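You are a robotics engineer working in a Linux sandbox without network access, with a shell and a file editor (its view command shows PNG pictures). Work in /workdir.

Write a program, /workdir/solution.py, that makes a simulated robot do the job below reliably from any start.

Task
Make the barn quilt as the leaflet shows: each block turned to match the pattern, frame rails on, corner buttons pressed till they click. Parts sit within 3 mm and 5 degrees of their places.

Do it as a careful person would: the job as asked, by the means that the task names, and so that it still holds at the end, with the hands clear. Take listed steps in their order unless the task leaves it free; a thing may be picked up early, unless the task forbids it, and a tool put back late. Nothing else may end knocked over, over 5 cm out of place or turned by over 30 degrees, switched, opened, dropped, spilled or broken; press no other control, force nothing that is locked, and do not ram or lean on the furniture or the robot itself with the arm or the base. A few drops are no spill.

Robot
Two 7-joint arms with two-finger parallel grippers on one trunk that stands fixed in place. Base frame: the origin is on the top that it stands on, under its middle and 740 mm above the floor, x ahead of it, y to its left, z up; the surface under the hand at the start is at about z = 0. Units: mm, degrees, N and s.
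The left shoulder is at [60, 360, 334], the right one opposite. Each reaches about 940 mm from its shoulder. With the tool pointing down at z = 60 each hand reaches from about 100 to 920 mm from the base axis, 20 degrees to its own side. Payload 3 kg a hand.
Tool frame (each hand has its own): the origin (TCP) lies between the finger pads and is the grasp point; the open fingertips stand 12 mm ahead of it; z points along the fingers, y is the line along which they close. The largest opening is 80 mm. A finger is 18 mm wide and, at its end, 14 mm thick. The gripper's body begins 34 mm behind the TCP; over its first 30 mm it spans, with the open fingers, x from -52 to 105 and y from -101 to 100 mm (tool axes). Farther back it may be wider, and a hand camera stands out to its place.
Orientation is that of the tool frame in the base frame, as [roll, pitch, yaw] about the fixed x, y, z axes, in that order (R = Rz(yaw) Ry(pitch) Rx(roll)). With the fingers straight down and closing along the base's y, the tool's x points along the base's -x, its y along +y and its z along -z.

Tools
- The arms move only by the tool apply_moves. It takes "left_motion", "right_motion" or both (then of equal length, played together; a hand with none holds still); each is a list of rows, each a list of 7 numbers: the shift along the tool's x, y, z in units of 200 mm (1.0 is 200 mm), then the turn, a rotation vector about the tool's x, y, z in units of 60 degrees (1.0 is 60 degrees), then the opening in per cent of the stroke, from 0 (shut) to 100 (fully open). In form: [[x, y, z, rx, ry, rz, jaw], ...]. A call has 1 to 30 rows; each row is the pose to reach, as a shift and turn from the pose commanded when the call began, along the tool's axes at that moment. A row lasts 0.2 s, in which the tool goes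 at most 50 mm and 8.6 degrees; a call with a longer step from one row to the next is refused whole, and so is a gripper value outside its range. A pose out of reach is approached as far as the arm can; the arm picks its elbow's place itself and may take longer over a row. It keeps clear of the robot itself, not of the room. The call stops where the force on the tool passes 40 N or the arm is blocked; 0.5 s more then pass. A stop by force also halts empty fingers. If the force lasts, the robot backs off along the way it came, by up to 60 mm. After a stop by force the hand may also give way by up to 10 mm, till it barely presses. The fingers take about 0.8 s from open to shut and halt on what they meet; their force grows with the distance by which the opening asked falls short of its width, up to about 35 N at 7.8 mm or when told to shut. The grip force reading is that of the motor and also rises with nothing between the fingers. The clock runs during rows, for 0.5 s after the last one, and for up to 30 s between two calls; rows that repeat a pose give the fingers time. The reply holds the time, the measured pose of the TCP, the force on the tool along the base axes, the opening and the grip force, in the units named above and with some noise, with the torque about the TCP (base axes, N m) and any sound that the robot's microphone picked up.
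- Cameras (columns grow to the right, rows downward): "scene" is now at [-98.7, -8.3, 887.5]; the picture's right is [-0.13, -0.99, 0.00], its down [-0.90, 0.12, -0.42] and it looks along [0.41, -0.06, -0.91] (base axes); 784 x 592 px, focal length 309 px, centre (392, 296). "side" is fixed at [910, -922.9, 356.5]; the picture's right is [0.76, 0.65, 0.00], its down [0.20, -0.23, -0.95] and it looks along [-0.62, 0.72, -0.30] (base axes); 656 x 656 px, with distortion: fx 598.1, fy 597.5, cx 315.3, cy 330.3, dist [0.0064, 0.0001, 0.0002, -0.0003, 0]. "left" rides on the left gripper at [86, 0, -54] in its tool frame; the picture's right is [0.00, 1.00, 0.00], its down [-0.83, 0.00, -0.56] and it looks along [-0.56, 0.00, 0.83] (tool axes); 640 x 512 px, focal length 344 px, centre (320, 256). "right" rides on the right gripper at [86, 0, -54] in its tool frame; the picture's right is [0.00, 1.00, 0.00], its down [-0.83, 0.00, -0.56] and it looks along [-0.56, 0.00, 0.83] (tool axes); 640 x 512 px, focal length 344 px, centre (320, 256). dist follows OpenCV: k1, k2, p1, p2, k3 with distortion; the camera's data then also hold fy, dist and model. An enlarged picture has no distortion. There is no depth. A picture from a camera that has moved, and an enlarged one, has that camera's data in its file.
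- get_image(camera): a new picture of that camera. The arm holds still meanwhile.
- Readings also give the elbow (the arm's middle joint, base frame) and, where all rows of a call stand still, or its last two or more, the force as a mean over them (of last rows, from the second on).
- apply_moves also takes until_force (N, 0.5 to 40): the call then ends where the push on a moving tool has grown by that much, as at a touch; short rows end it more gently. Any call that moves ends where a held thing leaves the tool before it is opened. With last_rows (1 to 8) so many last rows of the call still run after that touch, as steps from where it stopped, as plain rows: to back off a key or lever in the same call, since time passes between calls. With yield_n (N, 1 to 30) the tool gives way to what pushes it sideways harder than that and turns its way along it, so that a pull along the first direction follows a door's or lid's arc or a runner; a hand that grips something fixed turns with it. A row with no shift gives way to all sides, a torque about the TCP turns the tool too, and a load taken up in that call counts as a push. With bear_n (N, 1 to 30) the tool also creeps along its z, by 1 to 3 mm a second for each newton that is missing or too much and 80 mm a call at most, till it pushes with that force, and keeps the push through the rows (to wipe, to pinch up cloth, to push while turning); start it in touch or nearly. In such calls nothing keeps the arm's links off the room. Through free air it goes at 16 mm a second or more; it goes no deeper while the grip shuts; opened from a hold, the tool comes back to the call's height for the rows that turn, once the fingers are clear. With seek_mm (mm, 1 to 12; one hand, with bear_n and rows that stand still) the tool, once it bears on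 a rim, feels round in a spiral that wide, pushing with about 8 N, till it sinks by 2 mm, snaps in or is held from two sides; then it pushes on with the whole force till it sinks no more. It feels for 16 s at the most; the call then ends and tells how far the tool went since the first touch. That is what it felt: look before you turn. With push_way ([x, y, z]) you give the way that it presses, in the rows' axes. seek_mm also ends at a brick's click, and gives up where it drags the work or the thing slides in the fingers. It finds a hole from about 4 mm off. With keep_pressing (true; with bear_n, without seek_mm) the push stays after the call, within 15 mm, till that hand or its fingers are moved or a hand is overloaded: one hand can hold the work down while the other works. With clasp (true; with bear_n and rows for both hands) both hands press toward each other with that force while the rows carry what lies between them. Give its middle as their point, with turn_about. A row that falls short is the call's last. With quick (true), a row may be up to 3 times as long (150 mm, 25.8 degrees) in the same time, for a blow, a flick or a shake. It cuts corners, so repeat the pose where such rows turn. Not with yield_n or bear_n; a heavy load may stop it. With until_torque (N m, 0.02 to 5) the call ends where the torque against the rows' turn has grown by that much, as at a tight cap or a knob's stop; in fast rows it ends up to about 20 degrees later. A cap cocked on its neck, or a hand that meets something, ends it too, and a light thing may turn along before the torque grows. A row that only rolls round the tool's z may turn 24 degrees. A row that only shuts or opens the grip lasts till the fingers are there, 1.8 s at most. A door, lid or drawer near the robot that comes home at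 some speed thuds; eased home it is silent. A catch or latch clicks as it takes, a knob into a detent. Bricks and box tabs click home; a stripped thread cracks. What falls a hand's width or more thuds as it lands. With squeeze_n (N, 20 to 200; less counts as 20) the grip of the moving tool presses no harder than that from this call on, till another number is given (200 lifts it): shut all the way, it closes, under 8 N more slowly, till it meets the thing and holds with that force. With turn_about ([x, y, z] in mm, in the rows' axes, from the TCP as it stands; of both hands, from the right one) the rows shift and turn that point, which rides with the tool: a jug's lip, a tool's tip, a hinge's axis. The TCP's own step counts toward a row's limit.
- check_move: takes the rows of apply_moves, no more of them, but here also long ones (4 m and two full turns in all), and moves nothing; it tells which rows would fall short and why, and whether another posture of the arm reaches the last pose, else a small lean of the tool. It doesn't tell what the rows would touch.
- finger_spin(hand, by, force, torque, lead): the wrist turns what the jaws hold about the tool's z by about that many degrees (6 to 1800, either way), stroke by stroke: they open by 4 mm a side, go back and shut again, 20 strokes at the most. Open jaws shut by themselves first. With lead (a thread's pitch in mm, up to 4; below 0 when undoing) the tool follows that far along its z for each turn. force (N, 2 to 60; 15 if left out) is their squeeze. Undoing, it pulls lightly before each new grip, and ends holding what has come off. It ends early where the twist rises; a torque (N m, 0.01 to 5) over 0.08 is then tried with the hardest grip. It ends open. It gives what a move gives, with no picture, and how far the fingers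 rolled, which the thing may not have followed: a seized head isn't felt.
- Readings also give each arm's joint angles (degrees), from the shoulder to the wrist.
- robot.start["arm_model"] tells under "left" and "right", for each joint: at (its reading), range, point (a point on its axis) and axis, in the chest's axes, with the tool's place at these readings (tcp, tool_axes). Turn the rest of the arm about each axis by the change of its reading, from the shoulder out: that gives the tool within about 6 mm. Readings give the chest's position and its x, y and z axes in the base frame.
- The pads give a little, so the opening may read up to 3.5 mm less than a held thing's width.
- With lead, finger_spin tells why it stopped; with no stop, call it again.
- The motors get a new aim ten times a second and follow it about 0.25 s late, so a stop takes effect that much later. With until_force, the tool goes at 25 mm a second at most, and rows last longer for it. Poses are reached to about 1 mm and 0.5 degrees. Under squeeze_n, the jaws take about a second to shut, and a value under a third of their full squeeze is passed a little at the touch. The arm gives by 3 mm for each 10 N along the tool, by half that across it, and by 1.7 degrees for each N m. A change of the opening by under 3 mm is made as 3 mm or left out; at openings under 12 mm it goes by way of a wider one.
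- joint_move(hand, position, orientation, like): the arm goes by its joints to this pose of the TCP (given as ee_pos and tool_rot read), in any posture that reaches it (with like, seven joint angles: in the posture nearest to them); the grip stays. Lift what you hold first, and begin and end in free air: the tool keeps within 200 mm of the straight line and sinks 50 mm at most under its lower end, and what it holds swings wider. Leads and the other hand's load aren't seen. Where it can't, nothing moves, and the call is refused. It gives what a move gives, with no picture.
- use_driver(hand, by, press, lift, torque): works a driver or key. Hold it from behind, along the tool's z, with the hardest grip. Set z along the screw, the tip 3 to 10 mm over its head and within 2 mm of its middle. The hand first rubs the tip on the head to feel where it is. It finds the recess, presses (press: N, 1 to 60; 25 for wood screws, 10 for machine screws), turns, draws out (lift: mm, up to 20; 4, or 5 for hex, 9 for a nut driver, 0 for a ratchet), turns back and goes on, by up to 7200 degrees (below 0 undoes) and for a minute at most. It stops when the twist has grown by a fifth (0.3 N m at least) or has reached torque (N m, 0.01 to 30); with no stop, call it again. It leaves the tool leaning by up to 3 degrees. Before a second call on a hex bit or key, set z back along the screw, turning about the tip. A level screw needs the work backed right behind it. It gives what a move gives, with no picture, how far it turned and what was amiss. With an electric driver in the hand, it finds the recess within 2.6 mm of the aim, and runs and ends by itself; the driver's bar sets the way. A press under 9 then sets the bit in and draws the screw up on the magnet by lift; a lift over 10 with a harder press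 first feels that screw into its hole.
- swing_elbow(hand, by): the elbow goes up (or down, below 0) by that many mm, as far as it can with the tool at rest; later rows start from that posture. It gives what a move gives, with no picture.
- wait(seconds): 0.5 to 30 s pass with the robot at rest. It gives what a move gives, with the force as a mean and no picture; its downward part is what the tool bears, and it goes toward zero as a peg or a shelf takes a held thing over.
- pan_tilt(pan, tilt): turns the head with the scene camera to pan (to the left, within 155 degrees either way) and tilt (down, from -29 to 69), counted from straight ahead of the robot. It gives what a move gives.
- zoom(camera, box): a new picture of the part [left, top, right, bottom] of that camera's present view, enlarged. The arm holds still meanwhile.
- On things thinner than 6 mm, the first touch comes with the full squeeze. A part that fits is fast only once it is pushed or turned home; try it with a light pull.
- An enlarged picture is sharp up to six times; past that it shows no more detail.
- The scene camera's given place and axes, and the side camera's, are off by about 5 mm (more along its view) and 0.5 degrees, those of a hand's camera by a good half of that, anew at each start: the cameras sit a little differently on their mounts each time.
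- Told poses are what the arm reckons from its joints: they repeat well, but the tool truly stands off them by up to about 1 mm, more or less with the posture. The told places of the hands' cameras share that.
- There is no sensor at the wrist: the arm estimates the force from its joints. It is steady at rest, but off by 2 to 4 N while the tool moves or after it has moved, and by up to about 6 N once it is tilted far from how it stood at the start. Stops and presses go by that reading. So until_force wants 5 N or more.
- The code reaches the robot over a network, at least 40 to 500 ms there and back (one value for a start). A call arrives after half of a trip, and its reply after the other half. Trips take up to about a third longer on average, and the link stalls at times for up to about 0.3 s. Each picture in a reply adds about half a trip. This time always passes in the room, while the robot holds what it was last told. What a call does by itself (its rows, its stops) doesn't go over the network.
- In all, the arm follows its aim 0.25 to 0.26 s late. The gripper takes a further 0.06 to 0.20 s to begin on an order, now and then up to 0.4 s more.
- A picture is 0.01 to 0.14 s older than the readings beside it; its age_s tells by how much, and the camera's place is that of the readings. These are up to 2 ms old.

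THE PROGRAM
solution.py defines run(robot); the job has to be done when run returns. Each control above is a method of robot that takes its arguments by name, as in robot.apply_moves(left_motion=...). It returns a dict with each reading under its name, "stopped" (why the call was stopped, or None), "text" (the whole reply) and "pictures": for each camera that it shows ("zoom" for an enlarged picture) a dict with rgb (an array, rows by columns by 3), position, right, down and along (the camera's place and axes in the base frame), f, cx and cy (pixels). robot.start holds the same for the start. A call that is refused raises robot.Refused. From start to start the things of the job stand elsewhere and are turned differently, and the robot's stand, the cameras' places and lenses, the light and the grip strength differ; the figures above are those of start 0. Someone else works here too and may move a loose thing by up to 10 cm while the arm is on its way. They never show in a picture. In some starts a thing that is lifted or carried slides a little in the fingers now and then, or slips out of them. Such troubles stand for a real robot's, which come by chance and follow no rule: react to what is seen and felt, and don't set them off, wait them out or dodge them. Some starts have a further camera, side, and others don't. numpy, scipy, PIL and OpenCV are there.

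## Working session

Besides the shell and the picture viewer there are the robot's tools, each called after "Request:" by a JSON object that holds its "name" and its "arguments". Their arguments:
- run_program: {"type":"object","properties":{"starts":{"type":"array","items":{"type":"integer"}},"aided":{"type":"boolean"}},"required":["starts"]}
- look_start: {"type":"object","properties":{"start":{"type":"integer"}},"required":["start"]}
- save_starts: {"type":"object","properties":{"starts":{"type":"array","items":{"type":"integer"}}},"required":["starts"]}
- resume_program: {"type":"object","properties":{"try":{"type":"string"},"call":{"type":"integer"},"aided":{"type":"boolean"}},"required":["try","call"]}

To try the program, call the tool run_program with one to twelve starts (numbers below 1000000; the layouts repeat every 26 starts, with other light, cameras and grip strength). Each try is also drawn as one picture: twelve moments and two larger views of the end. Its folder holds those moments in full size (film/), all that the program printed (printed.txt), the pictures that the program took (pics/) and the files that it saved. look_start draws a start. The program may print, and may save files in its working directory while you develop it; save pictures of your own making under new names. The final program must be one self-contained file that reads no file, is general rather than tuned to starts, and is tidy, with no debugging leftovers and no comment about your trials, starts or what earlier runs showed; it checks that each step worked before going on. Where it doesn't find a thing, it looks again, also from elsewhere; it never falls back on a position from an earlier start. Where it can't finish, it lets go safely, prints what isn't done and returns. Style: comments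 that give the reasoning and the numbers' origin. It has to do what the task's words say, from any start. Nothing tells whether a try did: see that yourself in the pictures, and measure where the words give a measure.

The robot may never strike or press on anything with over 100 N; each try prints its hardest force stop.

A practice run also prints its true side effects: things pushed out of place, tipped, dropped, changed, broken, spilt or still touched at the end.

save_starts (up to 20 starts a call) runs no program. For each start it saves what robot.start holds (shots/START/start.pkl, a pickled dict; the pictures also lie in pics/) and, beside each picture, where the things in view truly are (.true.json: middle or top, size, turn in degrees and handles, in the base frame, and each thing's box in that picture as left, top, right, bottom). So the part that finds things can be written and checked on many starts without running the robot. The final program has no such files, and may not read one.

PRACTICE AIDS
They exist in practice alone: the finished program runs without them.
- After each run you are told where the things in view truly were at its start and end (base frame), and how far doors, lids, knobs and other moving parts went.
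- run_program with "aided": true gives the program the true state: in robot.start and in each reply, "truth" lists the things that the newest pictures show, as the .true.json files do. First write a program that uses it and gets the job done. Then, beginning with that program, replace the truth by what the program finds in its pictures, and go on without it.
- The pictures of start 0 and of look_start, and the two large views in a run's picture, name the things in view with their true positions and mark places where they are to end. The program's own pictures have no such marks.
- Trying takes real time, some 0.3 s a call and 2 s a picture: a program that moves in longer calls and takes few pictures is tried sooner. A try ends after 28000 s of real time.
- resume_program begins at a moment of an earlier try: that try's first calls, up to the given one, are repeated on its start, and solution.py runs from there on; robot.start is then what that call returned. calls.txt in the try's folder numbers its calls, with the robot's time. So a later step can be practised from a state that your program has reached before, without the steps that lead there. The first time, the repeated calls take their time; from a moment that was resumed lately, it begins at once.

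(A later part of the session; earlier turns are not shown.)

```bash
sub('h_map.py',"        self.surface = np.full(self.inside.shape, UNSEEN)\n","        self.surface = np.full(self.inside.shape, UNSEEN)\n        self.stale = False      # set when the map has proved wrong\n")
sub('h_map.py','''                    raise Setback("the board is not where it was")''','''                    self.stale = True
                    raise Setback("the board is not where it was")''')
sub('h_map.py','''    def area_near(''','''    def lacks(self, kind):
        return sum(part.kind is kind for part in self.parts) < len(self.board.open_places(kind))

    def area_near(''')
sub('h_map.py','''    def track_board(''','''    def survey(self, views):
        """Make the map anew from the head's whole view and enlarged pieces of it.  The pose of
        the board is kept if they agree with it, since a hand camera measures it better."""
        board, room = self.board, self.room
        fits = [find_board(view, board, room.area(90)) for view in views]
        best = max(filter(None, fits), key=lambda fit: fit.count * fit.share, default=None)
        if best and gap(best.T, board.T) > 4:
            board.T = levelled(best.T)
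        elif not best and (not board.seated() or (views[0].labels_at(apply(board.T, BOARD_FACE)) == TABLE).sum() > 8):
            raise Setback("the board is not to be seen")
        self.parts, room.clutter = self.strays(), room.clutter[:0]
        for view in views[1:]:
            self.observe(view, 1500)
        room.find_clutter(views[0].without(self.board_solids() + [part.corners() for part in self.parts if not part.kind.round]))
        self.parts = [part for part in self.parts if room.clearance(part.T[None, :3, 3])[0] > -15]
        self.stale = False

    def track_board(''')
sub('g_rig.py','''            if self.reading["stopped"]:
                return True
        return False''','''            if "left the tool" in (self.reading["stopped"] or ""):
                raise Setback(f"the {hand} hand was stopped: {self.reading['stopped']}")
            if self.reading["stopped"]:
                return True
        return False''')
s=open('/workdir/dev/fake.py').read()
s=s.replace("""    def get_image(s,camera):
""","""    def get_image(s,camera):
        if camera=='scene' and s.t<2: return {'pictures':{camera:s.head}}
""")
open('/workdir/dev/fake.py','w').write(s)
open('/workdir/dev/troubles.py','w').write('''
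class Trouble:
    """random slips, slides and moved things for the stand-in robot"""
    def __init__(t,seed): t.rng=np.random.default_rng(seed);t.n=0
    def __call__(t,s,h):
        if s.held[h] and s.held[h][0] is not s.board and s.held[h][0].T[2,3]>30:
            u=t.rng.uniform()
            if u<.012 and t.n<3:
                t.n+=1;p=s.held[h][0];s.drop(h);s.w[h]=.2;return True
            if u<.03:
                p,G=s.held[h];s.held[h]=(p,shift(t.rng.uniform(-2,2),0,t.rng.uniform(0,2))@turn(1,t.rng.uniform(-3,3))@G)
        return False
''')
E
bash dev/par.sh 1 21 18 22 24 0
```

```text
1 FAIL5 t=235 cpu=30 e=0.4   Rb ValueError: min() iterable argument is empty
21 FAIL3 t=239 cpu=33 e=0.4   Ry, Rr, Rr, SLIDE ValueError: min() iterable argument is empty
18 FAIL3 t=137 cpu=20 e=1.1    ValueError: min() iterable argument is empty
22 FAIL5 t=260 cpu=30 e=0.4   Rr, Rr, SLIDE ValueError: min() iterable argument is empty
24 FAIL3 t=178 cpu=25 e=0.1   Rr, SLIDE ValueError: min() iterable argument is empty
0 FAIL4 t=219 cpu=21 e=0.4   Rb, Rb ValueError: min() iterable argument is empty
```

```bash
cd /workdir; python - <<'E'
exec(open('/workdir/dev/sub.py').read())
sub('i_job.py',"< 0.5 and T[2, 3] > way[-1][2, 3] + 30)","< 0.5)")
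E
bash dev/par.sh 1 21 18 22 24 0
```

```text
1 OK t=613 cpu=43 e=0.5   Rb, #18 quilt is finished 
21 OK t=760 cpu=67 e=0.7   Ry, Rr, Rr, SLIDE, Rr, #22 quilt is finished 
18 OK t=696 cpu=64 e=1.5   Rb, Rf, Rf, Rf, #21 quilt is finished 
22 OK t=732 cpu=76 e=0.7   Rr, Rr, SLIDE, Rr, Rf, #22 quilt is finished 
24 OK t=683 cpu=61 e=0.4   Rr, SLIDE, Rf, #20 quilt is finished 
0 OK t=670 cpu=48 e=0.5   Rb, Rb, Rr, #20 quilt is finished 
```

```bash
cd /workdir; sed -i "s/if re.match(r'\\\\d+ s: ',l) and 'is in place' not in l:/if re.match(r'\\\\d+ s: ',l) and 'is in place' not in l and 'finished' not in l:/" dev/sim.py; grep -c "finished" dev/sim.py; bash dev/build.sh; cat dev/load.py; (TROUBLE=1 nice bash dev/par.sh $(seq 0 25) > /tmp/tr1.txt 2>&1 &)
```

```text
1
2196 solution.py
import glob,pickle,json,time,sys
_src=''.join(open(f).read() for f in sorted(glob.glob('/workdir/src/[a-z]_*.py')))
open('/workdir/dev/_all.py','w').write(_src)
exec(compile(_src,'/workdir/dev/_all.py','exec'))
np.set_printoptions(suppress=True,precision=2,linewidth=180)
PAL=np.array([(200,160,120),(255,255,255),(40,90,150),(0,220,240),(0,0,220),(220,40,0),(0,160,0),(40,40,40)],np.uint8)
def postures(r): return {h:np.array(r[h+'_joint angles'])*SIGNS[h]+ZEROS for h in SIGNS}
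def canvas(v,labels=False):
    im=v.rgb[:,:,::-1].astype(np.uint8).copy()
    if labels: return PAL[v.labels]
    im[v.labels==UNSEEN]//=2;return im
def draw(im,v,P,col=(255,0,255)):
    l=v.local(P);l=l[l[:,2]>10]
    if len(l)>2: cv2.polylines(im,[cv2.convexHull(np.int32(v.pixels(l)*8))],True,col,1,shift=3)
def sheet(ims,cols,out='/workdir/dev/a.png',sc=1):
    ims=[cv2.resize(a,None,fx=sc,fy=sc,interpolation=cv2.INTER_AREA) for a in ims]
    H=max(a.shape[0] for a in ims);W=max(a.shape[1] for a in ims)
    ims=[cv2.copyMakeBorder(a,0,H-a.shape[0],0,W-a.shape[1],0) for a in ims]
    while len(ims)%cols: ims.append(ims[0]*0)
    cv2.imwrite(out,np.vstack([np.hstack(ims[k:k+cols]) for k in range(0,len(ims),cols)]))
```

Request:
{"name": "run_program", "arguments": {"starts": [0,2,4,9], "aided": true}}

```text
start 0: the program ran to its end; ended at 1203 s after 767 calls; force stops 0; side effects: none; picture: runs/010_start0/film.png
truly, at the start (base frame, mm): quilt backing board middle [338.0, -248.0, 14.0], turned -35.0 degrees; yellow block middle [171.0, -59.0, 10.0], turned -43.0 degrees; blue striped block middle [154.0, -164.0, 10.0], turned 79.0 degrees; blue striped block middle [98.0, 26.0, 10.0], turned -53.0 degrees; blue striped block middle [227.0, 41.0, 10.0], turned 130.0 degrees; blue striped block middle [35.0, -182.0, 10.0], turned -131.0 degrees; red triangle block middle [186.0, 136.0, 10.0], turned 135.0 degrees; red triangle block middle [92.0, -100.0, 10.0], turned -58.0 degrees; red triangle block middle [253.0, -95.0, 10.0], turned -133.0 degrees; red triangle block middle [311.0, -40.0, 10.0], turned 36.0 degrees; green frame rail middle [456.0, -373.0, 10.0], turned 47.0 degrees; green frame rail middle [481.0, -415.0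, 10.0], turned 48.0 degrees; green frame rail middle [520.0, -467.0, 10.0], turned 39.0 degrees; green frame rail middle [585.0, -511.0, 10.0], turned 67.0 degrees; white corner button middle [525.0, -229.0, 16.0], turned -39.0 degrees; white corner button middle [577.0, -311.0, 16.0], turned -40.0 degrees
truly, at the end (base frame, mm): quilt backing board middle [370.0, -233.0, 14.0], turned -37.0 degrees; yellow block middle [370.0, -233.0, 22.0], turned -37.0 degrees; blue striped block middle [410.0, -263.0, 22.0], turned 54.0 degrees; blue striped block middle [330.0, -204.0, 22.0], turned -127.0 degrees; blue striped block middle [400.0, -194.0, 22.0], turned 143.0 degrees; blue striped block middle [340.0, -274.0, 22.0], turned -37.0 degrees; red triangle block middle [380.0, -303.0, 22.0], turned 54.0 degrees; red triangle block middle [300.0, -244.0, 22.0], turned -37.0 degrees; red triangle block middle [360.0, -164.0, 22.0], turned -127.0 degrees; red triangle block middle [440.0, -223.0, 22.0], turned 143.0 degrees; green frame rail middle [300.0, -181.0, 22.0], turned 53.0 degrees; green frame rail middle [318.0, -304.0, 22.0], turned 143.0 degrees; green frame rail middle [440.0, -286.0, 22.0], turned 53.0 degrees; green frame rail middle [422.0, -163.0, 22.0], turned 143.0 degrees; white corner button middle [492.0, -216.0, 28.0], turned -46.0 degrees; white corner button middle [388.0, -356.0, 28.0], turned -47.0 degrees
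real 4645 cpu 64

start 2: the program ran to its end; ended at 883 s after 718 calls; force stops 0; side effects: none; picture: runs/010_start2/film.png
truly, at the start (base frame, mm): quilt backing board middle [246.0, -206.0, 14.0], turned -70.0 degrees; yellow block middle [303.0, 64.0, 10.0], turned -78.0 degrees; blue striped block middle [143.0, -30.0, 10.0], turned -7.0 degrees; blue striped block middle [285.0, 153.0, 10.0], turned -109.0 degrees; blue striped block middle [438.0, 59.0, 10.0], turned 119.0 degrees; blue striped block middle [120.0, 74.0, 10.0], turned 154.0 degrees; red triangle block middle [370.0, 146.0, 10.0], turned 114.0 degrees; red triangle block middle [208.0, 44.0, 10.0], turned -90.0 degrees; red triangle block middle [245.0, -31.0, 10.0], turned 163.0 degrees; red triangle block middle [337.0, -13.0, 10.0], turned -22.0 degrees; green frame rail middle [263.0, -374.0, 10.0], turned 7.0 degrees; green frame rail middle [257.0, -437.0, 10.0], turned 3.0 degrees; green frame rail middle [238.0, -498.0, 10.0], turned 4.0 degrees; green frame rail middle [248.0, -571.0, 10.0], turned 2.0 degrees; white corner button middle [417.0, -359.0, 16.0], turned -88.0 degrees; white corner button middle [436.0, -434.0, 16.0], turned -109.0 degrees
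truly, at the end (base frame, mm): quilt backing board middle [335.0, -202.0, 14.0], turned -70.0 degrees; yellow block middle [335.0, -202.0, 22.0], turned 20.0 degrees; blue striped block middle [352.0, -249.0, 22.0], turned 20.0 degrees; blue striped block middle [317.0, -155.0, 22.0], turned -159.0 degrees; blue striped block middle [381.0, -185.0, 22.0], turned 110.0 degrees; blue striped block middle [288.0, -219.0, 22.0], turned -70.0 degrees; red triangle block middle [305.0, -266.0, 22.0], turned 21.0 degrees; red triangle block middle [399.0, -231.0, 22.0], turned 111.0 degrees; red triangle block middle [364.0, -138.0, 22.0], turned -160.0 degrees; red triangle block middle [270.0, -172.0, 22.0], turned -70.0 degrees; green frame rail middle [417.0, -172.0, 22.0], turned 110.0 degrees; green frame rail middle [304.0, -120.0, 22.0], turned 20.0 degrees; green frame rail middle [277.0, -675.0, 10.0], turned 55.0 degrees; green frame rail middle [365.0, -284.0, 22.0], turned 20.0 degrees; white corner button middle [417.0, -359.0, 16.0], turned -88.0 degrees; white corner button middle [436.0, -434.0, 16.0], turned -109.0 degrees
real 3059 cpu 72

start 4: the program ran to its end; ended at 1313 s after 951 calls; force stops 1, the hardest at 40 N; side effects: none; picture: runs/010_start4/film.png
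truly, at the start (base frame, mm): quilt backing board middle [240.0, -89.0, 14.0], turned -93.0 degrees; yellow block middle [297.0, 169.0, 10.0], turned -83.0 degrees; blue striped block middle [177.0, 67.0, 10.0], turned 26.0 degrees; blue striped block middle [286.0, 286.0, 10.0], turned -112.0 degrees; blue striped block middle [445.0, 164.0, 10.0], turned 90.0 degrees; blue striped block middle [85.0, 108.0, 10.0], turned 163.0 degrees; red triangle block middle [469.0, 246.0, 10.0], turned 99.0 degrees; red triangle block middle [158.0, 187.0, 10.0], turned -82.0 degrees; red triangle block middle [294.0, 89.0, 10.0], turned 178.0 degrees; red triangle block middle [406.0, 85.0, 10.0], turned 7.0 degrees; green frame rail middle [261.0, -270.0, 10.0], turned 13.0 degrees; green frame rail middle [241.0, -329.0, 10.0], turned -2.0 degrees; green frame rail middle [252.0, -397.0, 10.0], turned -7.0 degrees; green frame rail middle [260.0, -466.0, 10.0], turned -14.0 degrees; white corner button middle [413.0, -232.0, 16.0], turned -123.0 degrees; white corner button middle [413.0, -317.0, 16.0], turned -58.0 degrees
truly, at the end (base frame, mm): quilt backing board middle [239.0, -84.0, 14.0], turned -82.0 degrees; yellow block middle [239.0, -84.0, 22.0], turned -172.0 degrees; blue striped block middle [246.0, -134.0, 22.0], turned 8.0 degrees; blue striped block middle [233.0, -35.0, 22.0], turned -172.0 degrees; blue striped block middle [289.0, -77.0, 22.0], turned 98.0 degrees; blue striped block middle [190.0, -91.0, 22.0], turned -82.0 degrees; red triangle block middle [196.0, -140.0, 22.0], turned 8.0 degrees; red triangle block middle [183.0, -41.0, 22.0], turned -83.0 degrees; red triangle block middle [282.0, -28.0, 22.0], turned -172.0 degrees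; red triangle block middle [295.0, -127.0, 22.0], turned 98.0 degrees; green frame rail middle [251.0, -171.0, 22.0], turned 8.0 degrees; green frame rail middle [326.0, -73.0, 22.0], turned 98.0 degrees; green frame rail middle [153.0, -96.0, 22.0], turned 98.0 degrees; green frame rail middle [228.0, 3.0, 22.0], turned 8.0 degrees; white corner button middle [337.0, -159.0, 28.0], turned -122.0 degrees; white corner button middle [314.0, 14.0, 28.0], turned 2.0 degrees
real 5064 cpu 132

start 9: the program ran to its end; ended at 577 s after 297 calls; force stops 1, the hardest at 40 N; side effects: none; picture: runs/010_start9/film.png
truly, at the start (base frame, mm): quilt backing board middle [367.0, -203.0, 14.0], turned -40.0 degrees; yellow block middle [175.0, -29.0, 10.0], turned -30.0 degrees; blue striped block middle [115.0, -210.0, 10.0], turned 19.0 degrees; blue striped block middle [88.0, 31.0, 10.0], turned -45.0 degrees; blue striped block middle [243.0, 59.0, 10.0], turned 135.0 degrees; blue striped block middle [15.0, -167.0, 10.0], turned -166.0 degrees; red triangle block middle [260.0, 166.0, 10.0], turned 103.0 degrees; red triangle block middle [65.0, -100.0, 10.0], turned -23.0 degrees; red triangle block middle [236.0, -96.0, 10.0], turned -150.0 degrees; red triangle block middle [296.0, 19.0, 10.0], turned 41.0 degrees; green frame rail middle [392.0, -402.0, 10.0], turned 31.0 degrees; green frame rail middle [456.0, -442.0, 10.0], turned 46.0 degrees; green frame rail middle [487.0, -477.0, 10.0], turned 40.0 degrees; green frame rail middle [498.0, -582.0, 10.0], turned 16.0 degrees; white corner button middle [477.0, -291.0, 16.0], turned -52.0 degrees; white corner button middle [566.0, -402.0, 16.0], turned -17.0 degrees
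truly, at the end (base frame, mm): quilt backing board middle [351.0, -219.0, 14.0], turned -40.0 degrees; yellow block middle [351.0, -219.0, 22.0], turned -40.0 degrees; blue striped block middle [384.0, -181.0, 22.0], turned 140.0 degrees; blue striped block middle [313.0, -187.0, 22.0], turned -130.0 degrees; blue striped block middle [389.0, -251.0, 22.0], turned 50.0 degrees; blue striped block middle [15.0, -167.0, 10.0], turned -166.0 degrees; red triangle block middle [260.0, 166.0, 10.0], turned 103.0 degrees; red triangle block middle [65.0, -100.0, 10.0], turned -23.0 degrees; red triangle block middle [236.0, -96.0, 10.0], turned -150.0 degrees; red triangle block middle [296.0, 19.0, 10.0], turned 41.0 degrees; green frame rail middle [392.0, -402.0, 10.0], turned 31.0 degrees; green frame rail middle [456.0, -442.0, 10.0], turned 46.0 degrees; green frame rail middle [487.0, -477.0, 10.0], turned 40.0 degrees; green frame rail middle [498.0, -582.0, 10.0], turned 16.0 degrees; white corner button middle [477.0, -291.0, 16.0], turned -52.0 degrees; white corner button middle [566.0, -402.0, 16.0], turned -17.0 degrees
real 1912 cpu 65
```

```bash
cd /workdir; cat /tmp/tr1.txt | cut -c1-230; for s in 0 2 4 9; do echo "== $s"; grep -E " s: |stray|socket|inspect|REFUSED|Trace" runs/010_start$s/log.txt | grep -v "is in place" | cut -c1-150 | awk '{k=$0; sub(/^\[[0-9]+\] [0-9]+ s: /,"",k); if(k!=p) print; p=k}' | head -24; done
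```

```text
0 OK t=854 cpu=77 e=1.1  ['fell yellow block 48->20', 'fell blue striped block 50->24', 'fell blue striped block 50->24'] #1 right hand was stopped: held thing, Ry, SLIDE, #6 right hand was stopped: held thing, Rb, #8 right hand w
1 FAIL4 t=843 cpu=140 e=0.6  ['fell blue striped block 37->0', 'fell blue striped block 49->0'] #3 right hand was stopped: held thing, Rb, #8 no blue striped block is to be see, #27 not done: 1 x blue striped block,  
2 OK t=785 cpu=70 e=1.9  ['fell blue striped block 50->0', 'fell blue striped block 50->0', 'fell red triangle block 50->0'] SLIDE, #5 right hand was stopped: held thing, Rf, Rf, Rf 
4 OK t=783 cpu=52 e=2.0  ['fell blue striped block 50->0', 'fell red triangle block 33->24', 'fell frame rail 50->24'] #5 right hand was stopped: held thing, Rr, #13 right hand was stopped: held thing, Rf, #18 frame rail does not 
3 OK t=954 cpu=112 e=2.0  ['fell yellow block 38->24', 'fell blue striped block 50->32', 'fell blue striped block 50->0', 'short'] #1 right hand was stopped: held thing, Ry, SLIDE, #8 right hand was stopped: held thing, Rb, #10 ri
5 OK t=742 cpu=70 e=1.3  ['fell blue striped block 50->24', 'fell blue striped block 37->0'] Rf, SLIDE, #4 right hand was stopped: held thing, Rb, #7 right hand was stopped: held thing, Rb 
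7 OK t=765 cpu=57 e=1.4  ['fell yellow block 50->20', 'fell yellow block 50->24', 'fell yellow block 50->24'] #1 right hand was stopped: held thing, Ry, #3 right hand was stopped: held thing, Ry, Rb, Rf, Rf 
6 FAIL16 t=838 cpu=96 e=2.2  ['fell yellow block 50->24', 'fell yellow block 50->24', 'fell blue striped block 37->0', 'fell corner button 32->32'] SLIDE, #2 right hand was stopped: held thing, Ry, #4 right hand was stopped: held 
8 OK t=654 cpu=36 e=2.0  ['fell frame rail 50->32'] SLIDE, #12 right hand was stopped: held thing, Rf 
9 OK t=860 cpu=54 e=1.4  ['fell yellow block 49->20', 'fell yellow block 50->32', 'fell blue striped block 49->0'] SLIDE, #2 right hand was stopped: held thing, Ry, #4 right hand was stopped: held thing, Ry, Rb, Rb, #10 right hand
11 FAIL9 t=522 cpu=73 e=1.7  ['fell red triangle block 50->32', 'fell red triangle block 51->0'] Rr, Rr, SLIDE, #9 right hand was stopped: held thing, Rr, #13 right hand was stopped: held thing, #16 no red triangle block is to be 
10 FAIL8 t=1244 cpu=118 e=1.0  ['fell red triangle block 50->24', 'fell red triangle block 48->32'] Rr, Rr, SLIDE, #12 right hand was stopped: held thing, Rr, #15 right hand was stopped: held thing, #16 no red triangle block is to
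12 OK t=790 cpu=66 e=1.8  ['fell corner button 50->0', 'fell blue striped block 50->32', 'fell blue striped block 50->32'] SLIDE, #2 right hand was stopped: held thing, Rb, #6 right hand was stopped: held thing, Rb, #8 right hand 
13 OK t=823 cpu=62 e=1.3  ['fell frame rail 50->20', 'fell frame rail 23->20', 'fell blue striped block 50->0', 'fell blue striped block 50->0'] #1 right hand was stopped: held thing, #2 fingers don't hold what they shoul, Rf, SLI
14 OK t=883 cpu=56 e=1.9  ['fell blue striped block 50->0', 'fell blue striped block 48->0', 'fell blue striped block 49->20'] SLIDE, #4 right hand was stopped: held thing, Rb, #7 right hand was stopped: held thing, #9 left hand w
15 OK t=1056 cpu=79 e=1.9  ['fell red triangle block 50->0', 'fell red triangle block 49->32', 'fell red triangle block 49->0', 'short'] Ry, Rr, Rr, SLIDE, Rb, #11 right hand was stopped: held thing, Rr, #17 right hand was stopped
17 OK t=749 cpu=49 e=1.4  ['fell yellow block 48->24', 'fell yellow block 49->24', 'fell yellow block 53->0'] SLIDE, #2 right hand was stopped: held thing, Ry, #4 right hand was stopped: held thing, Rb, #19 thing is not where it w
16 OK t=1654 cpu=112 e=1.7  ['fell blue striped block 50->12', 'CRASH t=106', 'fell blue striped block 50->0', 'fell blue striped block 50->32'] #2 right hand was stopped: held thing, Rb, #7 right hand was stopped: held thing, Rb,
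18 OK t=908 cpu=57 e=1.6  ['fell yellow block 35->24', 'fell yellow block 42->24', 'fell blue striped block 46->24'] #1 right hand was stopped: held thing, Ry, #3 right hand was stopped: held thing, Ry, #8 right hand was stopped: 
19 OK t=740 cpu=60 e=1.9  ['fell blue striped block 50->20', 'fell frame rail 49->0'] SLIDE, #5 there is no way for right arm, #6 right hand was stopped: held thing, Rb, #10 right hand was stopped: held thing 
20 OK t=710 cpu=41 e=1.6  ['fell yellow block 50->24', 'fell red triangle block 50->12', 'fell red triangle block 49->12'] #1 right hand was stopped: held thing, Ry, #9 right hand was stopped: held thing, Rr 
22 OK t=938 cpu=63 e=1.3  ['fell blue striped block 15->24', 'CRASH t=179', 'CRASH t=182', 'fell red triangle block 31->24'] Rr, Rr, SLIDE, #6 right hand was stopped: force, Rb, #11 right hand was stopped: held thing, Rr, #15 righ
21 OK t=907 cpu=69 e=1.2  ['fell red triangle block 50->0', 'fell yellow block 50->24', 'fell yellow block 50->0'] Ry, #2 right hand was stopped: held thing, Rr, Rr, SLIDE, #6 right hand was stopped: held thing, Ry, #8 right hand 
23 FAIL0 t=308 cpu=75 e=0   SLIDE, #20 not done: 1 x yellow block, 4 x bl 
24 FAIL12 t=754 cpu=93 e=2.0  ['fell red triangle block 39->24', 'fell frame rail 50->32', 'fell frame rail 50->0'] Rr, SLIDE, #11 right hand was stopped: held thing, Rr, Rf, #15 right hand was stopped: held thing, Rf, #19 thing i
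25 OK t=750 cpu=42 e=1.6  ['fell yellow block 50->0', 'fell yellow block 50->0', 'fell blue striped block 50->0'] SLIDE, #2 right hand was stopped: held thing, Rb, Rb 
== 0
[51] 85 s: the board is slid into easy reach
[136] 214 s: the right hand has set a blue striped block aside
[300] 476 s: the thing is not where it was
[583] 917 s: the corner button does not go into its place
[591] 933 s: the right hand has set a corner button aside
[620] 972 s: the corner button does not go into its place
[628] 989 s: the right hand has set a corner button aside
[641] 1005 s: the right hand was stopped: stopped in row 4 (right hand): the held thing left the tool; the commanded pose is now the measured one
[653] socket 0.9586061928890465 1.1035801 0.9453002877855505
[653] stray corner button (array([ 673.7, -358.8,   -0.7]), 0.9453002877855505, 94.02450104214894)
[681] 1066 s: the corner button does not go into its place
[689] 1082 s: the right hand has set a corner button aside
[718] 1121 s: the corner button does not go into its place
[726] 1137 s: the right hand has set a corner button aside
[767] inspect [1.0, 1.0, 1.0, 1.0, 1.0, 1.0, 1.0, 1.0, 1.0, 0.98, 1.0, 0.98, 1.0, 1.0, 1.0, 1.0, 1.0]
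[767] 1202 s: the quilt is finished
== 2
[5] REFUSED joint_move it found no way there; nothing moved
[7] REFUSED joint_move it found no way there; nothing moved
[53] 71 s: the board is slid into easy reach
[170] 219 s: the right arm can't go the planned way
[285] 344 s: the thing is not where it was
[321] 392 s: the right arm can't go the planned way
[442] 564 s: the right hand has set a frame rail aside
[558] 726 s: the right arm can't go the planned way
[596] 762 s: the thing is not where it was
[718] 883 s: not done: 1 x frame rail, 4 x corner button
== 4
[48] 73 s: the board is slid into easy reach
[178] 252 s: the blue striped block does not sit in its place
[187] stray blue striped block (array([191.5, -90.6,  12.5]), 6.903781584344269, -172.40585459087728)
[204] 284 s: the right hand has set a blue striped block aside
[317] 421 s: the red triangle block does not go into its place
[324] 431 s: the right hand has set a red triangle block aside
[356] 464 s: the red triangle block does not go into its place
[363] 474 s: the right hand has set a red triangle block aside
[406] 515 s: the red triangle block does not go into its place
[413] 525 s: the right hand has set a red triangle block aside
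[445] 558 s: the red triangle block does not go into its place
[452] 569 s: the right hand has set a red triangle block aside
[484] 602 s: the red triangle block does not go into its place
[491] 612 s: the right hand has set a red triangle block aside
[527] 649 s: the red triangle block does not go into its place
[534] 658 s: the right hand has set a red triangle block aside
[574] 697 s: the red triangle block does not go into its place
[581] 706 s: the right hand has set a red triangle block aside
[687] 844 s: the right hand has set a frame rail aside
[880] 1126 s: something lies on the board
[896] socket 0.5480960567354551 1.2278866 54.19080616364659
[896] stray corner button (array([ 168.9, -197.5,    7. ]), 54.19080616364659, -100.96476998361199)
[902] REFUSED joint_move it found no way there; nothing moved
[903] 1164 s: the left arm did not come to its posture
== 9
[49] 80 s: the board is slid into easy reach
[94] 151 s: the right hand has set a blue striped block aside
[104] 163 s: the right arm can't go the planned way
[152] 255 s: the right hand has set a blue striped block aside
[239] REFUSED joint_move it found no way there; nothing moved
[245] REFUSED joint_move it found no way there; nothing moved
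[246] 429 s: the left arm did not come to its posture
[248] REFUSED joint_move it found no way there; nothing moved
[249] REFUSED joint_move it found no way there; nothing moved
[251] REFUSED joint_move it found no way there; nothing moved
[251] 434 s: the robot refused: it found no way there; nothing moved
[252] 437 s: the left arm did not come to its posture
[253] REFUSED joint_move it found no way there; nothing moved
[254] REFUSED joint_move it found no way there; nothing moved
[256] REFUSED joint_move it found no way there; nothing moved
[256] 440 s: the robot refused: it found no way there; nothing moved
[257] 444 s: the left arm did not come to its posture
[260] REFUSED joint_move it found no way there; nothing moved
[262] REFUSED joint_move it found no way there; nothing moved
[263] 455 s: the left arm did not come to its posture
[265] REFUSED joint_move it found no way there; nothing moved
[266] 461 s: the left arm did not come to its posture
[268] REFUSED joint_move it found no way there; nothing moved
[269] REFUSED joint_move it found no way there; nothing moved
```

```bash
cd /workdir; sed -n '/^\[53[0-9]\]/,$p' runs/010_start0/log.txt | grep -v "held counts" | cut -c1-210 | head -48
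```

```text
(no output)
```

View /workdir/runs/010_start0/film.png

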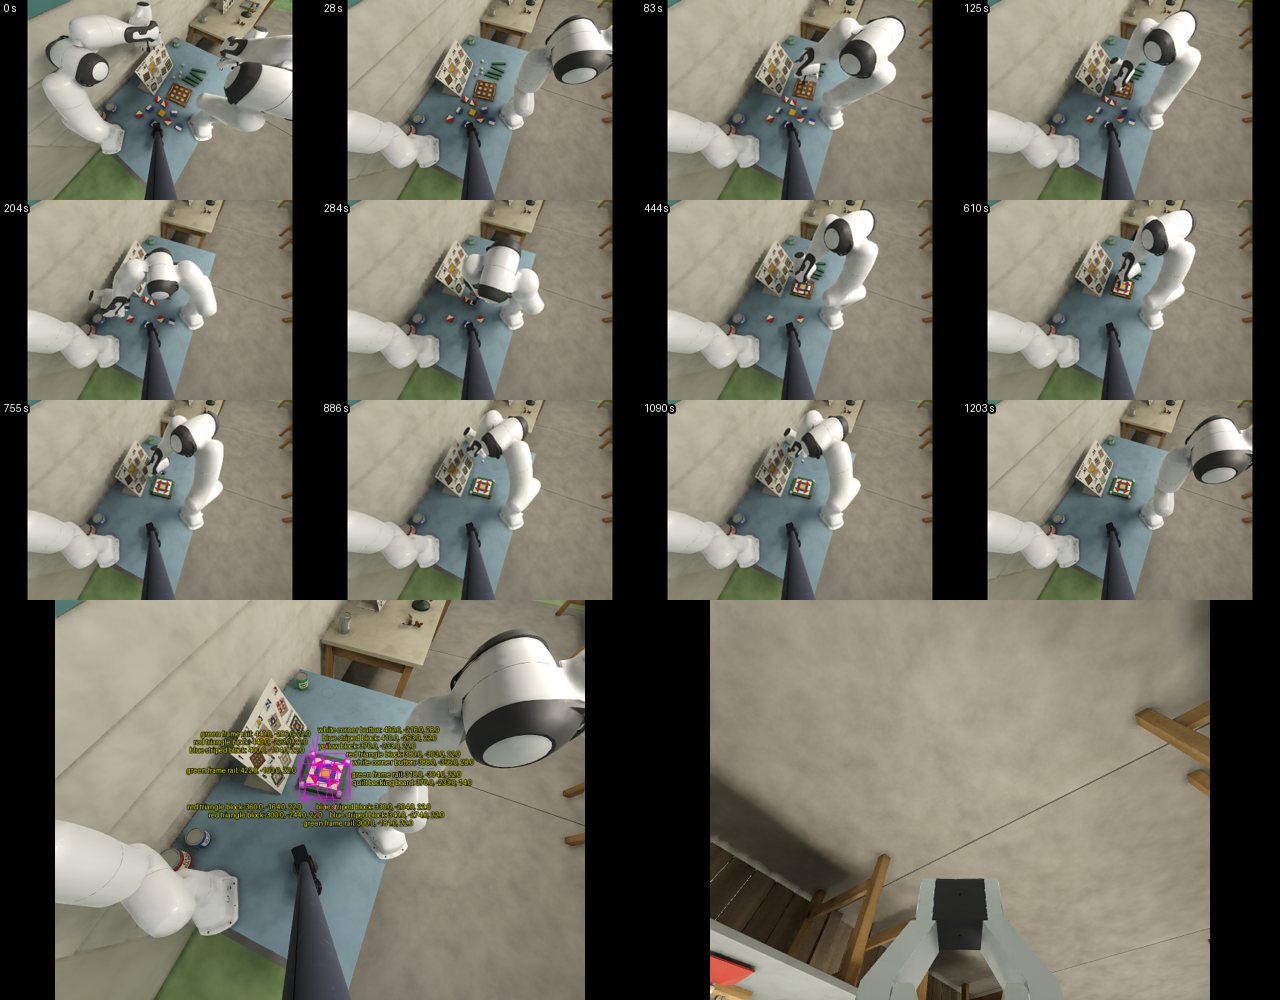

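```bash
cd /workdir; awk -F'[][]' '$2>515' runs/010_start0/log.txt | sed -E 's/([0-9]\.[0-9]{2})[0-9]+/\1/g; s/stopped in row [0-9]+ \(right hand\): //; s/the force on the tool changed by as much as was asked; the commanded pose is now the measured one//' | cut -c1-200 | head -60; ls runs/010_start0/pics | wc -l; ls runs/010_start0/pics | tail -4
```

```text
[517] held counts 14 14 20 [-0.9  0.   0.9  0.   0.3  0. ]
[517] miss [0.2 0.5 0.1] grasp [ 0.3  0.2 29.8] None
[518] down False 14.55 15.15 [0.6, 1.6, 0.9]
[522] press 15 44.57 [-1.2, 0.4, 4.4] ["the force on the tool changed by as much as was asked; the commanded pose now lies on the row's line, as far along as the tool got"]
[523] press 25 43.37 [-0.6, 1.3, 2.9] ['heard: snap', "the force on the tool changed by as much as was asked; the commanded pose now lies on the row's line, as far along as the tool got"]
[524] press 36 43.55 [1.1, 0.9, 2.1] ["the force on the tool changed by as much as was asked; the commanded pose now lies on the row's line, as far along as the tool got"]
[528] share 1.0
[528] 833 s: a corner button is in place
[541] held counts 20 20 20 [-0.1 -0.   0.  -0.   0.5 -0. ]
[541] miss [ 0.1  0.5 27.2] grasp [ 0.1  0.2 29.9] None
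[544] held counts 19 19 19 [-0.1 -0.  -0.   0.   0.5 -0. ]
[544] miss [0.2 0.4 0.7] grasp [ 0.1  0.4 29.9] None
[545] down False 15.37 15.08 [0.0, 1.0, 0.6]
[549] press 15 43.27 [-0.5, 0.0, 0.0] ['heard: snap', "the force on the tool changed by as much as was asked; the commanded pose now lies on the row's line, as far along as the tool got"]
[550] press 25 43.25 [-1.1, 0.7, 0.2] ["the force on the tool changed by as much as was asked; the commanded pose now lies on the row's line, as far along as the tool got"]
[551] press 36 43.35 [0.3, 0.8, 1.8] ["the force on the tool changed by as much as was asked; the commanded pose now lies on the row's line, as far along as the tool got"]
[555] share 1.0
[555] 877 s: a corner button is in place
[570] held counts 5 9 10 [-0.  -1.4  4.7 -3.3  0.   0. ]
[570] miss [ 2.   1.2 32. ] grasp [-0.4 -0.3 28.2] (0.81, array([ 369.8, -234.6,    0.1]), -36.66)
[573] held counts 6 6 14 [ 0.1  1.2 -3.1  2.7  0.   0. ]
[573] miss [0.2 0.2 1.6] grasp [-0.5 -0.2 28.2] None
[574] down True 36.68 19.53 [-1.0, 0.0, 3.6]
[577] held counts 5 5 14 [ 0.1  1.2 -3.   2.7  0.  -0. ]
[577] miss [0.2 0.3 1.6] grasp [-0.4 -0.3 28.2] None
[578] down True 36.40 19.55 [-0.8, -0.4, 1.1]
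[581] held counts 5 6 14 [ 0.1  1.  -2.7  2.4  0.   0. ]
[581] miss [0.3 0.2 1.5] grasp [-0.4 -0.4 28.2] None
[582] down True 36.51 19.56 [-0.7, 0.2, 1.2]
[583] 917 s: the corner button does not go into its place
[587] held counts 6 10 14 [ 0.   2.  -4.9  4.8 -0.   0. ]
[591] 933 s: the right hand has set a corner button aside
[606] held counts 6 9 10 [ 0.  -1.4  4.2 -3.   0.   0. ]
[606] miss [ 0.9  1.8 31.4] grasp [-0.5  0.1 28.8] (0.80, array([ 369.9, -234.4,    0.2]), -36.72)
[609] held counts 6 7 14 [ 0.1  1.2 -2.9  2.6  0.   0. ]
[609] miss [0.5 0.2 0.6] grasp [-0.6  0.1 28.8] None
[610] down True 35.32 18.98 [-1.1, -1.1, 2.9]
[613] held counts 6 7 14 [ 0.   1.2 -2.9  2.6  0.   0. ]
[613] miss [0.3 0.3 0.4] grasp [-0.6  0.1 28.8] None
[614] down True 35.19 18.96 [-1.9, -0.4, 1.0]
[617] held counts 5 6 14 [ 0.   1.1 -2.8  2.5  0.   0. ]
[617] miss [0.2 0.6 0.4] grasp [-0.6  0.1 28.8] None
[619] down True 35.49 18.95 [-1.4, 0.1, 2.1]
[620] 972 s: the corner button does not go into its place
[624] held counts 6 10 14 [-0.1  1.7 -3.6  3.5  0.   0. ]
[628] 989 s: the right hand has set a corner button aside
[641] 1005 s: the right hand was stopped: the held thing left the tool; the commanded pose is now the measured one
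[653] socket 0.95 1.10 0.94
[653] stray corner button (array([ 673.7, -358.8,   -0.7]), 0.94, 94.02)
[667] held counts 6 10 10 [-0.9  0.   2.8  0.   2.1  0. ]
[667] miss [ 0.9  0.6 30.6] grasp [-0.7  0.3 30. ] (0.78, array([ 369.9, -234.4,   -0.1]), -36.71)
[670] held counts 6 7 12 [ 0.8 -0.  -2.   0.  -1.8  0. ]
[670] miss [0.3 0.2 0.3] grasp [-0.7  0.3 30. ] None
[671] down True 34.09 17.80 [-0.3, -0.7, 2.6]
[674] held counts 6 7 12 [ 0.9 -0.  -2.2  0.  -2.   0. ]
[674] miss [0.3 0.5 0.1] grasp [-0.8  0.8 30. ] None
[676] down True 34.09 17.80 [-0.8, 0.2, 2.9]
[679] held counts 6 7 12 [ 0.8 -0.  -2.2  0.  -1.9  0. ]
[679] miss [0.1 0.2 0.1] grasp [-0.8  0.9 30. ] None
[680] down True 34.08 17.78 [-0.2, -0.3, 1.7]
306
824_scene.json
824_scene.png
825_zoom.json
825_zoom.png
```

```bash
cd /workdir; cat > dev/real.py <<'E'
# rebuild views of a recorded real run
exec(open('/workdir/dev/load.py').read());exec(open('/workdir/dev/world.py').read());exec(open('/workdir/dev/diag.py').read())
import os
class Run:
    def __init__(s,name):
        s.dir=f'/workdir/runs/{name}';s.L=pickle.load(open(s.dir+'/calls.pkl','rb'));s.cams={n:Camera() for n in ('scene','left','right')}
        files=sorted(glob.glob(s.dir+'/pics/*.json'));s.files={}
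        meta=[(f,json.load(open(f))) for f in files if 'true' not in f];k=0
        for i,(n,kw,r) in enumerate(s.L):
            if n in('get_image','zoom'):
                c,p=list(r['pictures'].items())[0]
                for j in range(k,len(meta)):
                    f,m=meta[j]
                    if f.endswith('_'+c+'.json') and np.allclose(m['position'],p['position'],atol=.11) and np.allclose(m['along'],p['along'],atol=2e-3): s.files[i]=f[:-5]+'.png';k=j+1;break
    def pic(s,i):
        n,kw,r=s.L[i];c,p=list(r['pictures'].items())[0];return dict(p,rgb=cv2.imread(s.files[i])[:,:,::-1].copy())
    def reading(s,i):
        while not isinstance(s.L[i][2],dict) or 'right_joint angles' not in s.L[i][2] or s.L[i][0]=='check_move': i-=1
        return s.L[i][2]
    def tool(s,i,h='right'):
        r=s.reading(i);return pose(r[h+'_ee_pos'],Rotation.from_euler('xyz',r[h+'_tool_rot'],degrees=True).as_matrix())
    def view(s,i):
        name=s.L[i][1]['camera'];r=s.reading(i);v=View(s.pic(i),s.cams[name]);hide_robot(v,postures(r),name)
        if name!='scene': hide_fingers(v,r[name+'_width'])
        return v
    def truth(s,i): return s.L[i][2].get('truth')
    def pics(s,a=0,b=10**6): return [i for i in s.files if a<=i<=b]
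E
cat > dev/show.py <<'E'
exec(open('/workdir/dev/real.py').read())
R=Run(sys.argv[1]);ims=[]
for i in sys.argv[3:]:
    i=max(R.pics(0,int(i)));im=R.pic(i)['rgb'][:,:,::-1].copy();cv2.putText(im,str(i),(5,25),0,.8,(0,255,255),2);ims.append(im)
c=min(3,len(ims));sheet(ims,c,'/tmp/o.png',float(sys.argv[2]))
E
python dev/show.py 010_start0 0.66 517 570 573 670 707 757 && python dev/calls.py 010_start0 574-575 671 518 522-523 | cut -c1-150
```

```text
574 apply r 12 907.6 [247.1, -252.1, 64.9] [-179  -26 -157] [  40    0  -11 -170    3  142   47] w 22.2 F [-1.0, 0.0, 3.6] stopped in row 3 (right han
575 apply r 1 908.6 [246.9, -252.3, 64.7] [ 179  -26 -156] [  40    0  -11 -170    3  142   46] w 22.2 F [-2.2, -1.1, 8.7] 
671 apply r 12 1056.2 [246.8, -252.4, 64.1] [-180  -27 -156] [  42    0  -13 -169    3  141   46] w 22.0 F [-0.3, -0.7, 2.6] stopped in row 3 (right h
518 apply r 14 815.8 [350.6, -111.9, 44.4] [-179    0 -156] [  29   14    7 -157  -13  171   71] w 22.2 F [0.6, 1.6, 0.9] 
522 apply r 15 823.1 [351.5, -111.6, 56.6] [-179    0 -156] [  28   12    9 -157  -11  169   70] w 0.0 F [-1.2, 0.4, 4.4] stopped in row 12 (right han
523 apply r 12 825.9 [351.0, -111.5, 55.4] [-179    0 -156] [  28   12    9 -157  -11  169   70] w 0.0 F [-0.6, 1.3, 2.9] heard: snap | stopped in row
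```

View /tmp/o.png

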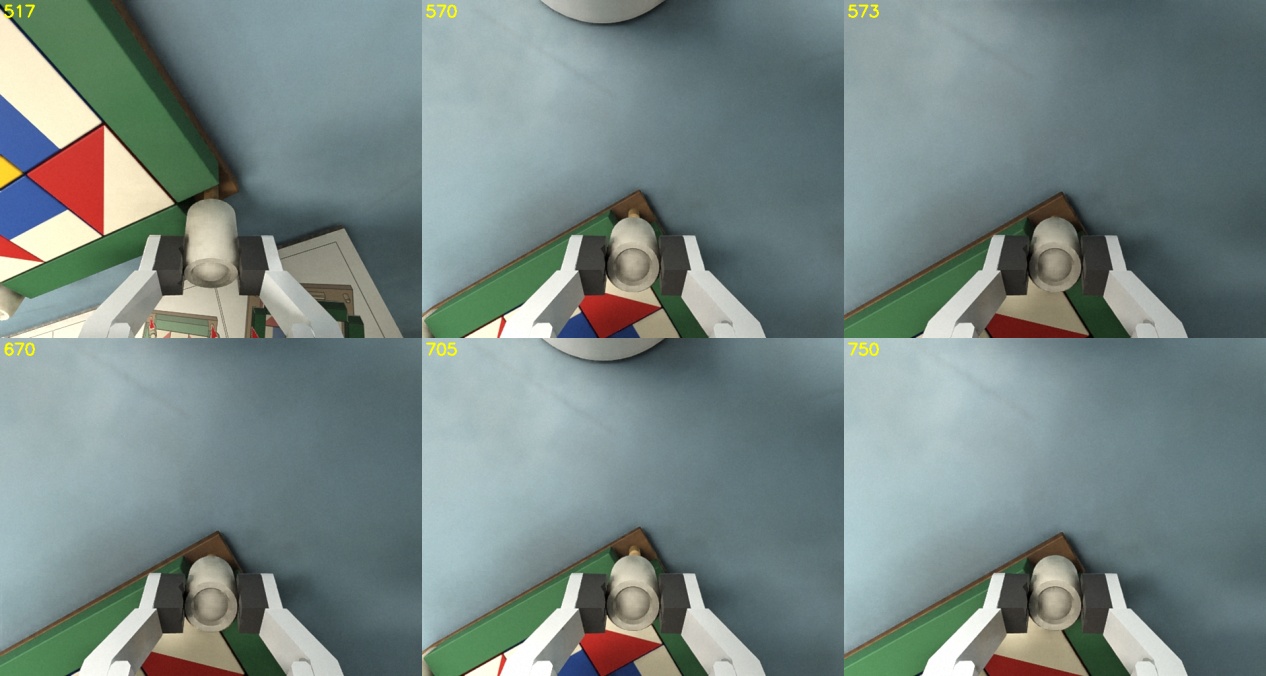

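```bash
cd /workdir; cat > dev/t_b.py <<'E'
exec(open('/workdir/dev/real.py').read())
R=Run('010_start0');ims=[]
for i,box in ((517,(250,270,390,450)),(573,(250,290,390,470)),(541,(250,270,390,450))):
    im=R.pic(i)['rgb'][box[1]:box[3],box[0]:box[2],::-1];ims.append(cv2.resize(im,None,fx=3,fy=3,interpolation=cv2.INTER_CUBIC))
sheet(ims,3,'/tmp/o.png')
print(R.pics(495,545))
print([t for t in R.truth(517) if 'button' in t['name']][:1])
E
python dev/t_b.py | cut -c1-600
```

```text
[501, 504, 508, 514, 517, 528, 531, 535, 541, 544]
[{'name': 'white corner button', 'centre': [492.0, -216.0, 28.0], 'size': [24.0, 24.0, 31.0], 'yaw': -46.0, 'tilt': 0, 'foot_top_z': [12.0, 43.0]}]
```

View /tmp/o.png

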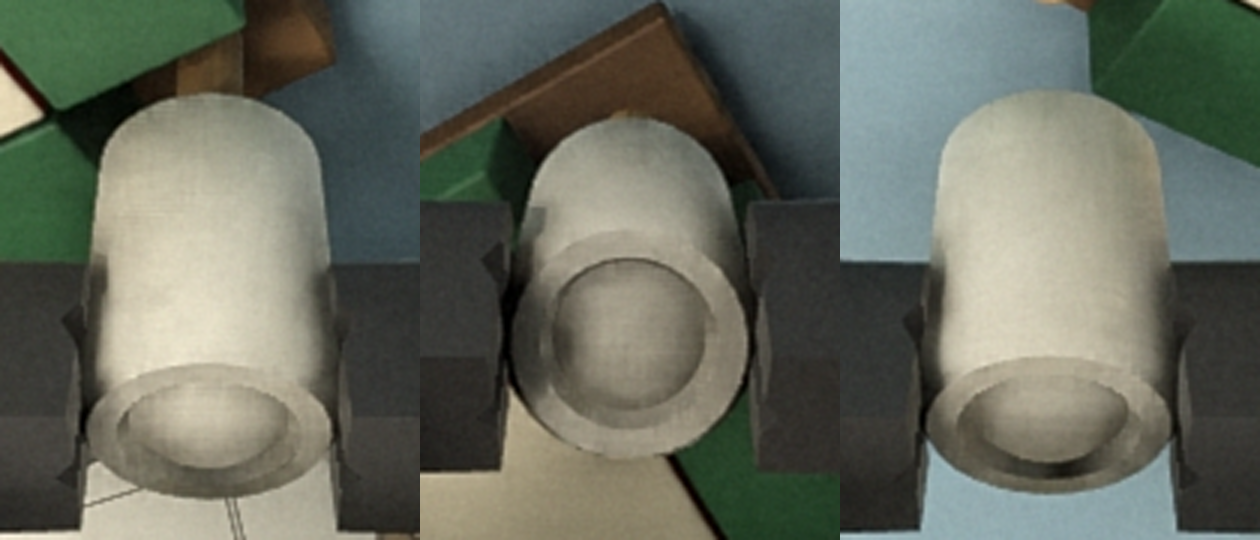

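```bash
cd /workdir; cat >> dev/real.py <<'E'
    def board_truth(s,i):
        t=[t for t in s.truth(i) or [] if t['name'][0]=='q'];return t and flat(*t[0]['centre'][:2],t[0]['yaw'])
    def calib(s,h='right'):
        I=[i for i in s.pics() if s.L[i][1]['camera']==h][:3];b=Board(s.board_truth(I[0]));calibrate(s.cams[h],[s.view(i) for i in I],b);return b
    def grips(s,h='right'):
        """calls in which the fingers shut on something"""
        return [i for i,(n,kw,r) in enumerate(s.L) if n=='apply_moves' and isinstance(r,dict) and h+'_motion' in kw and kw[h+'_motion'][0][6]==0 and r[h+'_width']>15 and s.reading(i-1)[h+'_width']>r[h+'_width']+4]
E
cat > dev/t_b.py <<'E'
exec(open('/workdir/dev/real.py').read())
R=Run('010_start0');R.calib();cases=[]
for g in R.grips():
    if g<505: continue
    G=R.tool(g);I=[i for i in R.pics(g,g+12) if 20<R.reading(i)['right_width']<25][:2]
    grasp=inverse(shift(*G[:2,3]))@G
    cases+=[(i,R.view(i),R.tool(i)@inverse(grasp),grasp) for i in I]
print(len(cases))
for hc in (27,28,28.5,29,30):
  for r in (11.8,12):
    C=np.r_[circle(r,0,hc,sides=32),circle(3,31,sides=8)];out=[(C,classes(WHITE),ANY-classes(WHITE))];res=[]
    for i,v,T,grasp in cases:
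        axes=np.kron(np.eye(2),turn(2,heading(grasp))[:3,:3])
        f=Fit([v],T,out,axes@doubt([4,1,4],[.7,.1,.7])@axes.T,(3,1.5));e=Edges(v,f.T,out,1.5);m=e.misfit(f.T)[0]
        res.append([f.count,f.visible,np.median(np.abs(m)),*(axes.T@step_of(inverse(T)@f.T))[[0,2]]])
    res=np.array(res);print(hc,r,res.mean(0),res[:,3:].std(0))
E
python dev/t_b.py | cut -c1-200
```

```text
14
27 11.8 [12.5  18.86  0.14 -0.51  2.3 ] [0.63 1.37]
27 12 [12.64 18.64  0.12  0.05  1.69] [0.36 0.96]
28 11.8 [13.86 19.07  0.14 -0.53  1.91] [0.96 1.46]
28 12 [14.   18.86  0.15 -0.14  1.79] [0.79 1.59]
28.5 11.8 [14.36 19.    0.15 -0.63  2.49] [0.9  2.09]
28.5 12 [14.71 18.86  0.16 -0.19  2.23] [0.83 2.2 ]
29 11.8 [14.5  19.36  0.16 -0.55  2.47] [0.86 2.2 ]
29 12 [14.5  19.    0.14  0.01  1.7 ] [0.75 2.12]
30 11.8 [14.93 19.36  0.21 -0.16  1.61] [0.87 2.34]
30 12 [14.93 19.36  0.17  0.42  0.73] [0.81 2.3 ]
```

```bash
cd /workdir; cat > dev/t_b.py <<'E'
exec(open('/workdir/dev/real.py').read())
R=Run('010_start0');b=R.calib();cases=[];print(step_of(R.cams['right'].mount)*[1,1,1,57,57,57])
for g in R.grips():
    if g<505: continue
    G=R.tool(g);I=[i for i in R.pics(g,g+12) if 20<R.reading(i)['right_width']<25][:2]
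    grasp=inverse(shift(*G[:2,3]))@G
    cases+=[(g,[R.view(i) for i in R.pics(0,g)[-2:]],shift(*G[:2,3]),[(R.view(i),R.tool(i)@inverse(grasp)) for i in I],grasp)]
def model(hc,r,ch=0): return [(np.r_[circle(r,ch,hc,sides=32),circle(r-ch,0,sides=32),circle(3,31,sides=8)],classes(WHITE),ANY-classes(WHITE))]
for hc,r,ch in ((27,12,0),(28,12,0),(29,12,0),(30,12,0),(29,12,1),(30,12,1)):
    res=[]
    for g,V,T,H,grasp in cases:
        out=model(hc,r,ch);f=Fit(V,T,out,doubt([4,4,4],[.1,.1,.1]),(3,1.5));m=misfits([Edges(v,f.T,out,1.5) for v in V],f.T)[0]
        res.append([f.count,f.visible,np.mean(np.minimum(np.abs(m),1.5)),f.T[2,3]])
    print(hc,r,ch,np.mean(res,0),np.std(res,0)[3].round(2))
out=model(29,12)
for g,V,T,H,grasp in cases:
    axes=np.kron(np.eye(2),turn(2,heading(grasp))[:3,:3]);print(g,grasp[2,3].round(1),int(180-lean_of(grasp)),end=' ')
    for v,T in H:
        f=Fit([v],T,out,axes@doubt([4,1,4],[.7,.1,.7])@axes.T,(3,1.5));print(f.count,f.visible,(axes.T@step_of(inverse(T)@f.T))[:3],end=' | ')
    print()
ims=[]
for k in (0,2):
  g,V,T,H,grasp=cases[k]
  for v,U in [(V[1],T),H[1]]:
    c=v.pixels(v.local(apply(U,np.array([[0,0,15.]]))))[0].astype(int);o=c-[55,75];im=cv2.resize(v.rgb[o[1]:o[1]+150,o[0]:o[0]+110,::-1].astype(np.uint8),None,fx=3,fy=3,interpolation=cv2.INTER_CUBIC)
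    for z,r in ((0,12),(29,12),(29,7.5)):
        for p in (v.pixels(v.local(apply(U,circle(r,z,sides=40))))-o+.5)*3-.5: cv2.circle(im,tuple(np.int32(p)),1,(255,0,255),-1)
    ims.append(im)
sheet(ims,4,'/tmp/o.png')
E
python dev/t_b.py | cut -c1-200
```

```text
[-0.3   1.14  2.96 -0.06 -0.01  0.  ]
27 12 0 [61.88 74.5   0.55  1.54] 1.07
28 12 0 [63.5  75.    0.55  0.36] 1.07
29 12 0 [63.75 75.    0.57 -0.74] 1.13
30 12 0 [62.38 75.    0.64 -1.89] 1.1
29 12 1 [63.62 75.    0.55 -0.52] 1.07
30 12 1 [63.88 75.    0.57 -1.64] 1.12
511 29.9 0 20 26 [ 0.08 -0.3   2.53] | 17 25 [-0.42 -0.07  1.74] | 
538 30.1 0 27 28 [-0.43 -0.28  2.32] | 28 28 [-0.51 -0.4   2.32] | 
566 33.4 30 11 16 [ 0.77 -0.46 -0.26] | 13 16 [ 0.69 -0.49 -0.08] | 
602 32.3 30 13 15 [-1.54 -0.46  5.82] | 13 16 [ 0.15 -0.47 -0.34] | 
640 32.4 30 
663 32.4 30 10 16 [-0.27 -0.23  4.06] | 10 16 [ 0.9  -0.17  0.05] | 
701 32.7 30 10 16 [-1.22 -0.26  5.65] | 11 16 [ 0.76 -0.49 -0.27] | 
738 33.0 30 9 16 [ 0.35 -0.36  0.59] | 11 16 [ 0.85 -0.55 -0.36] | 
```

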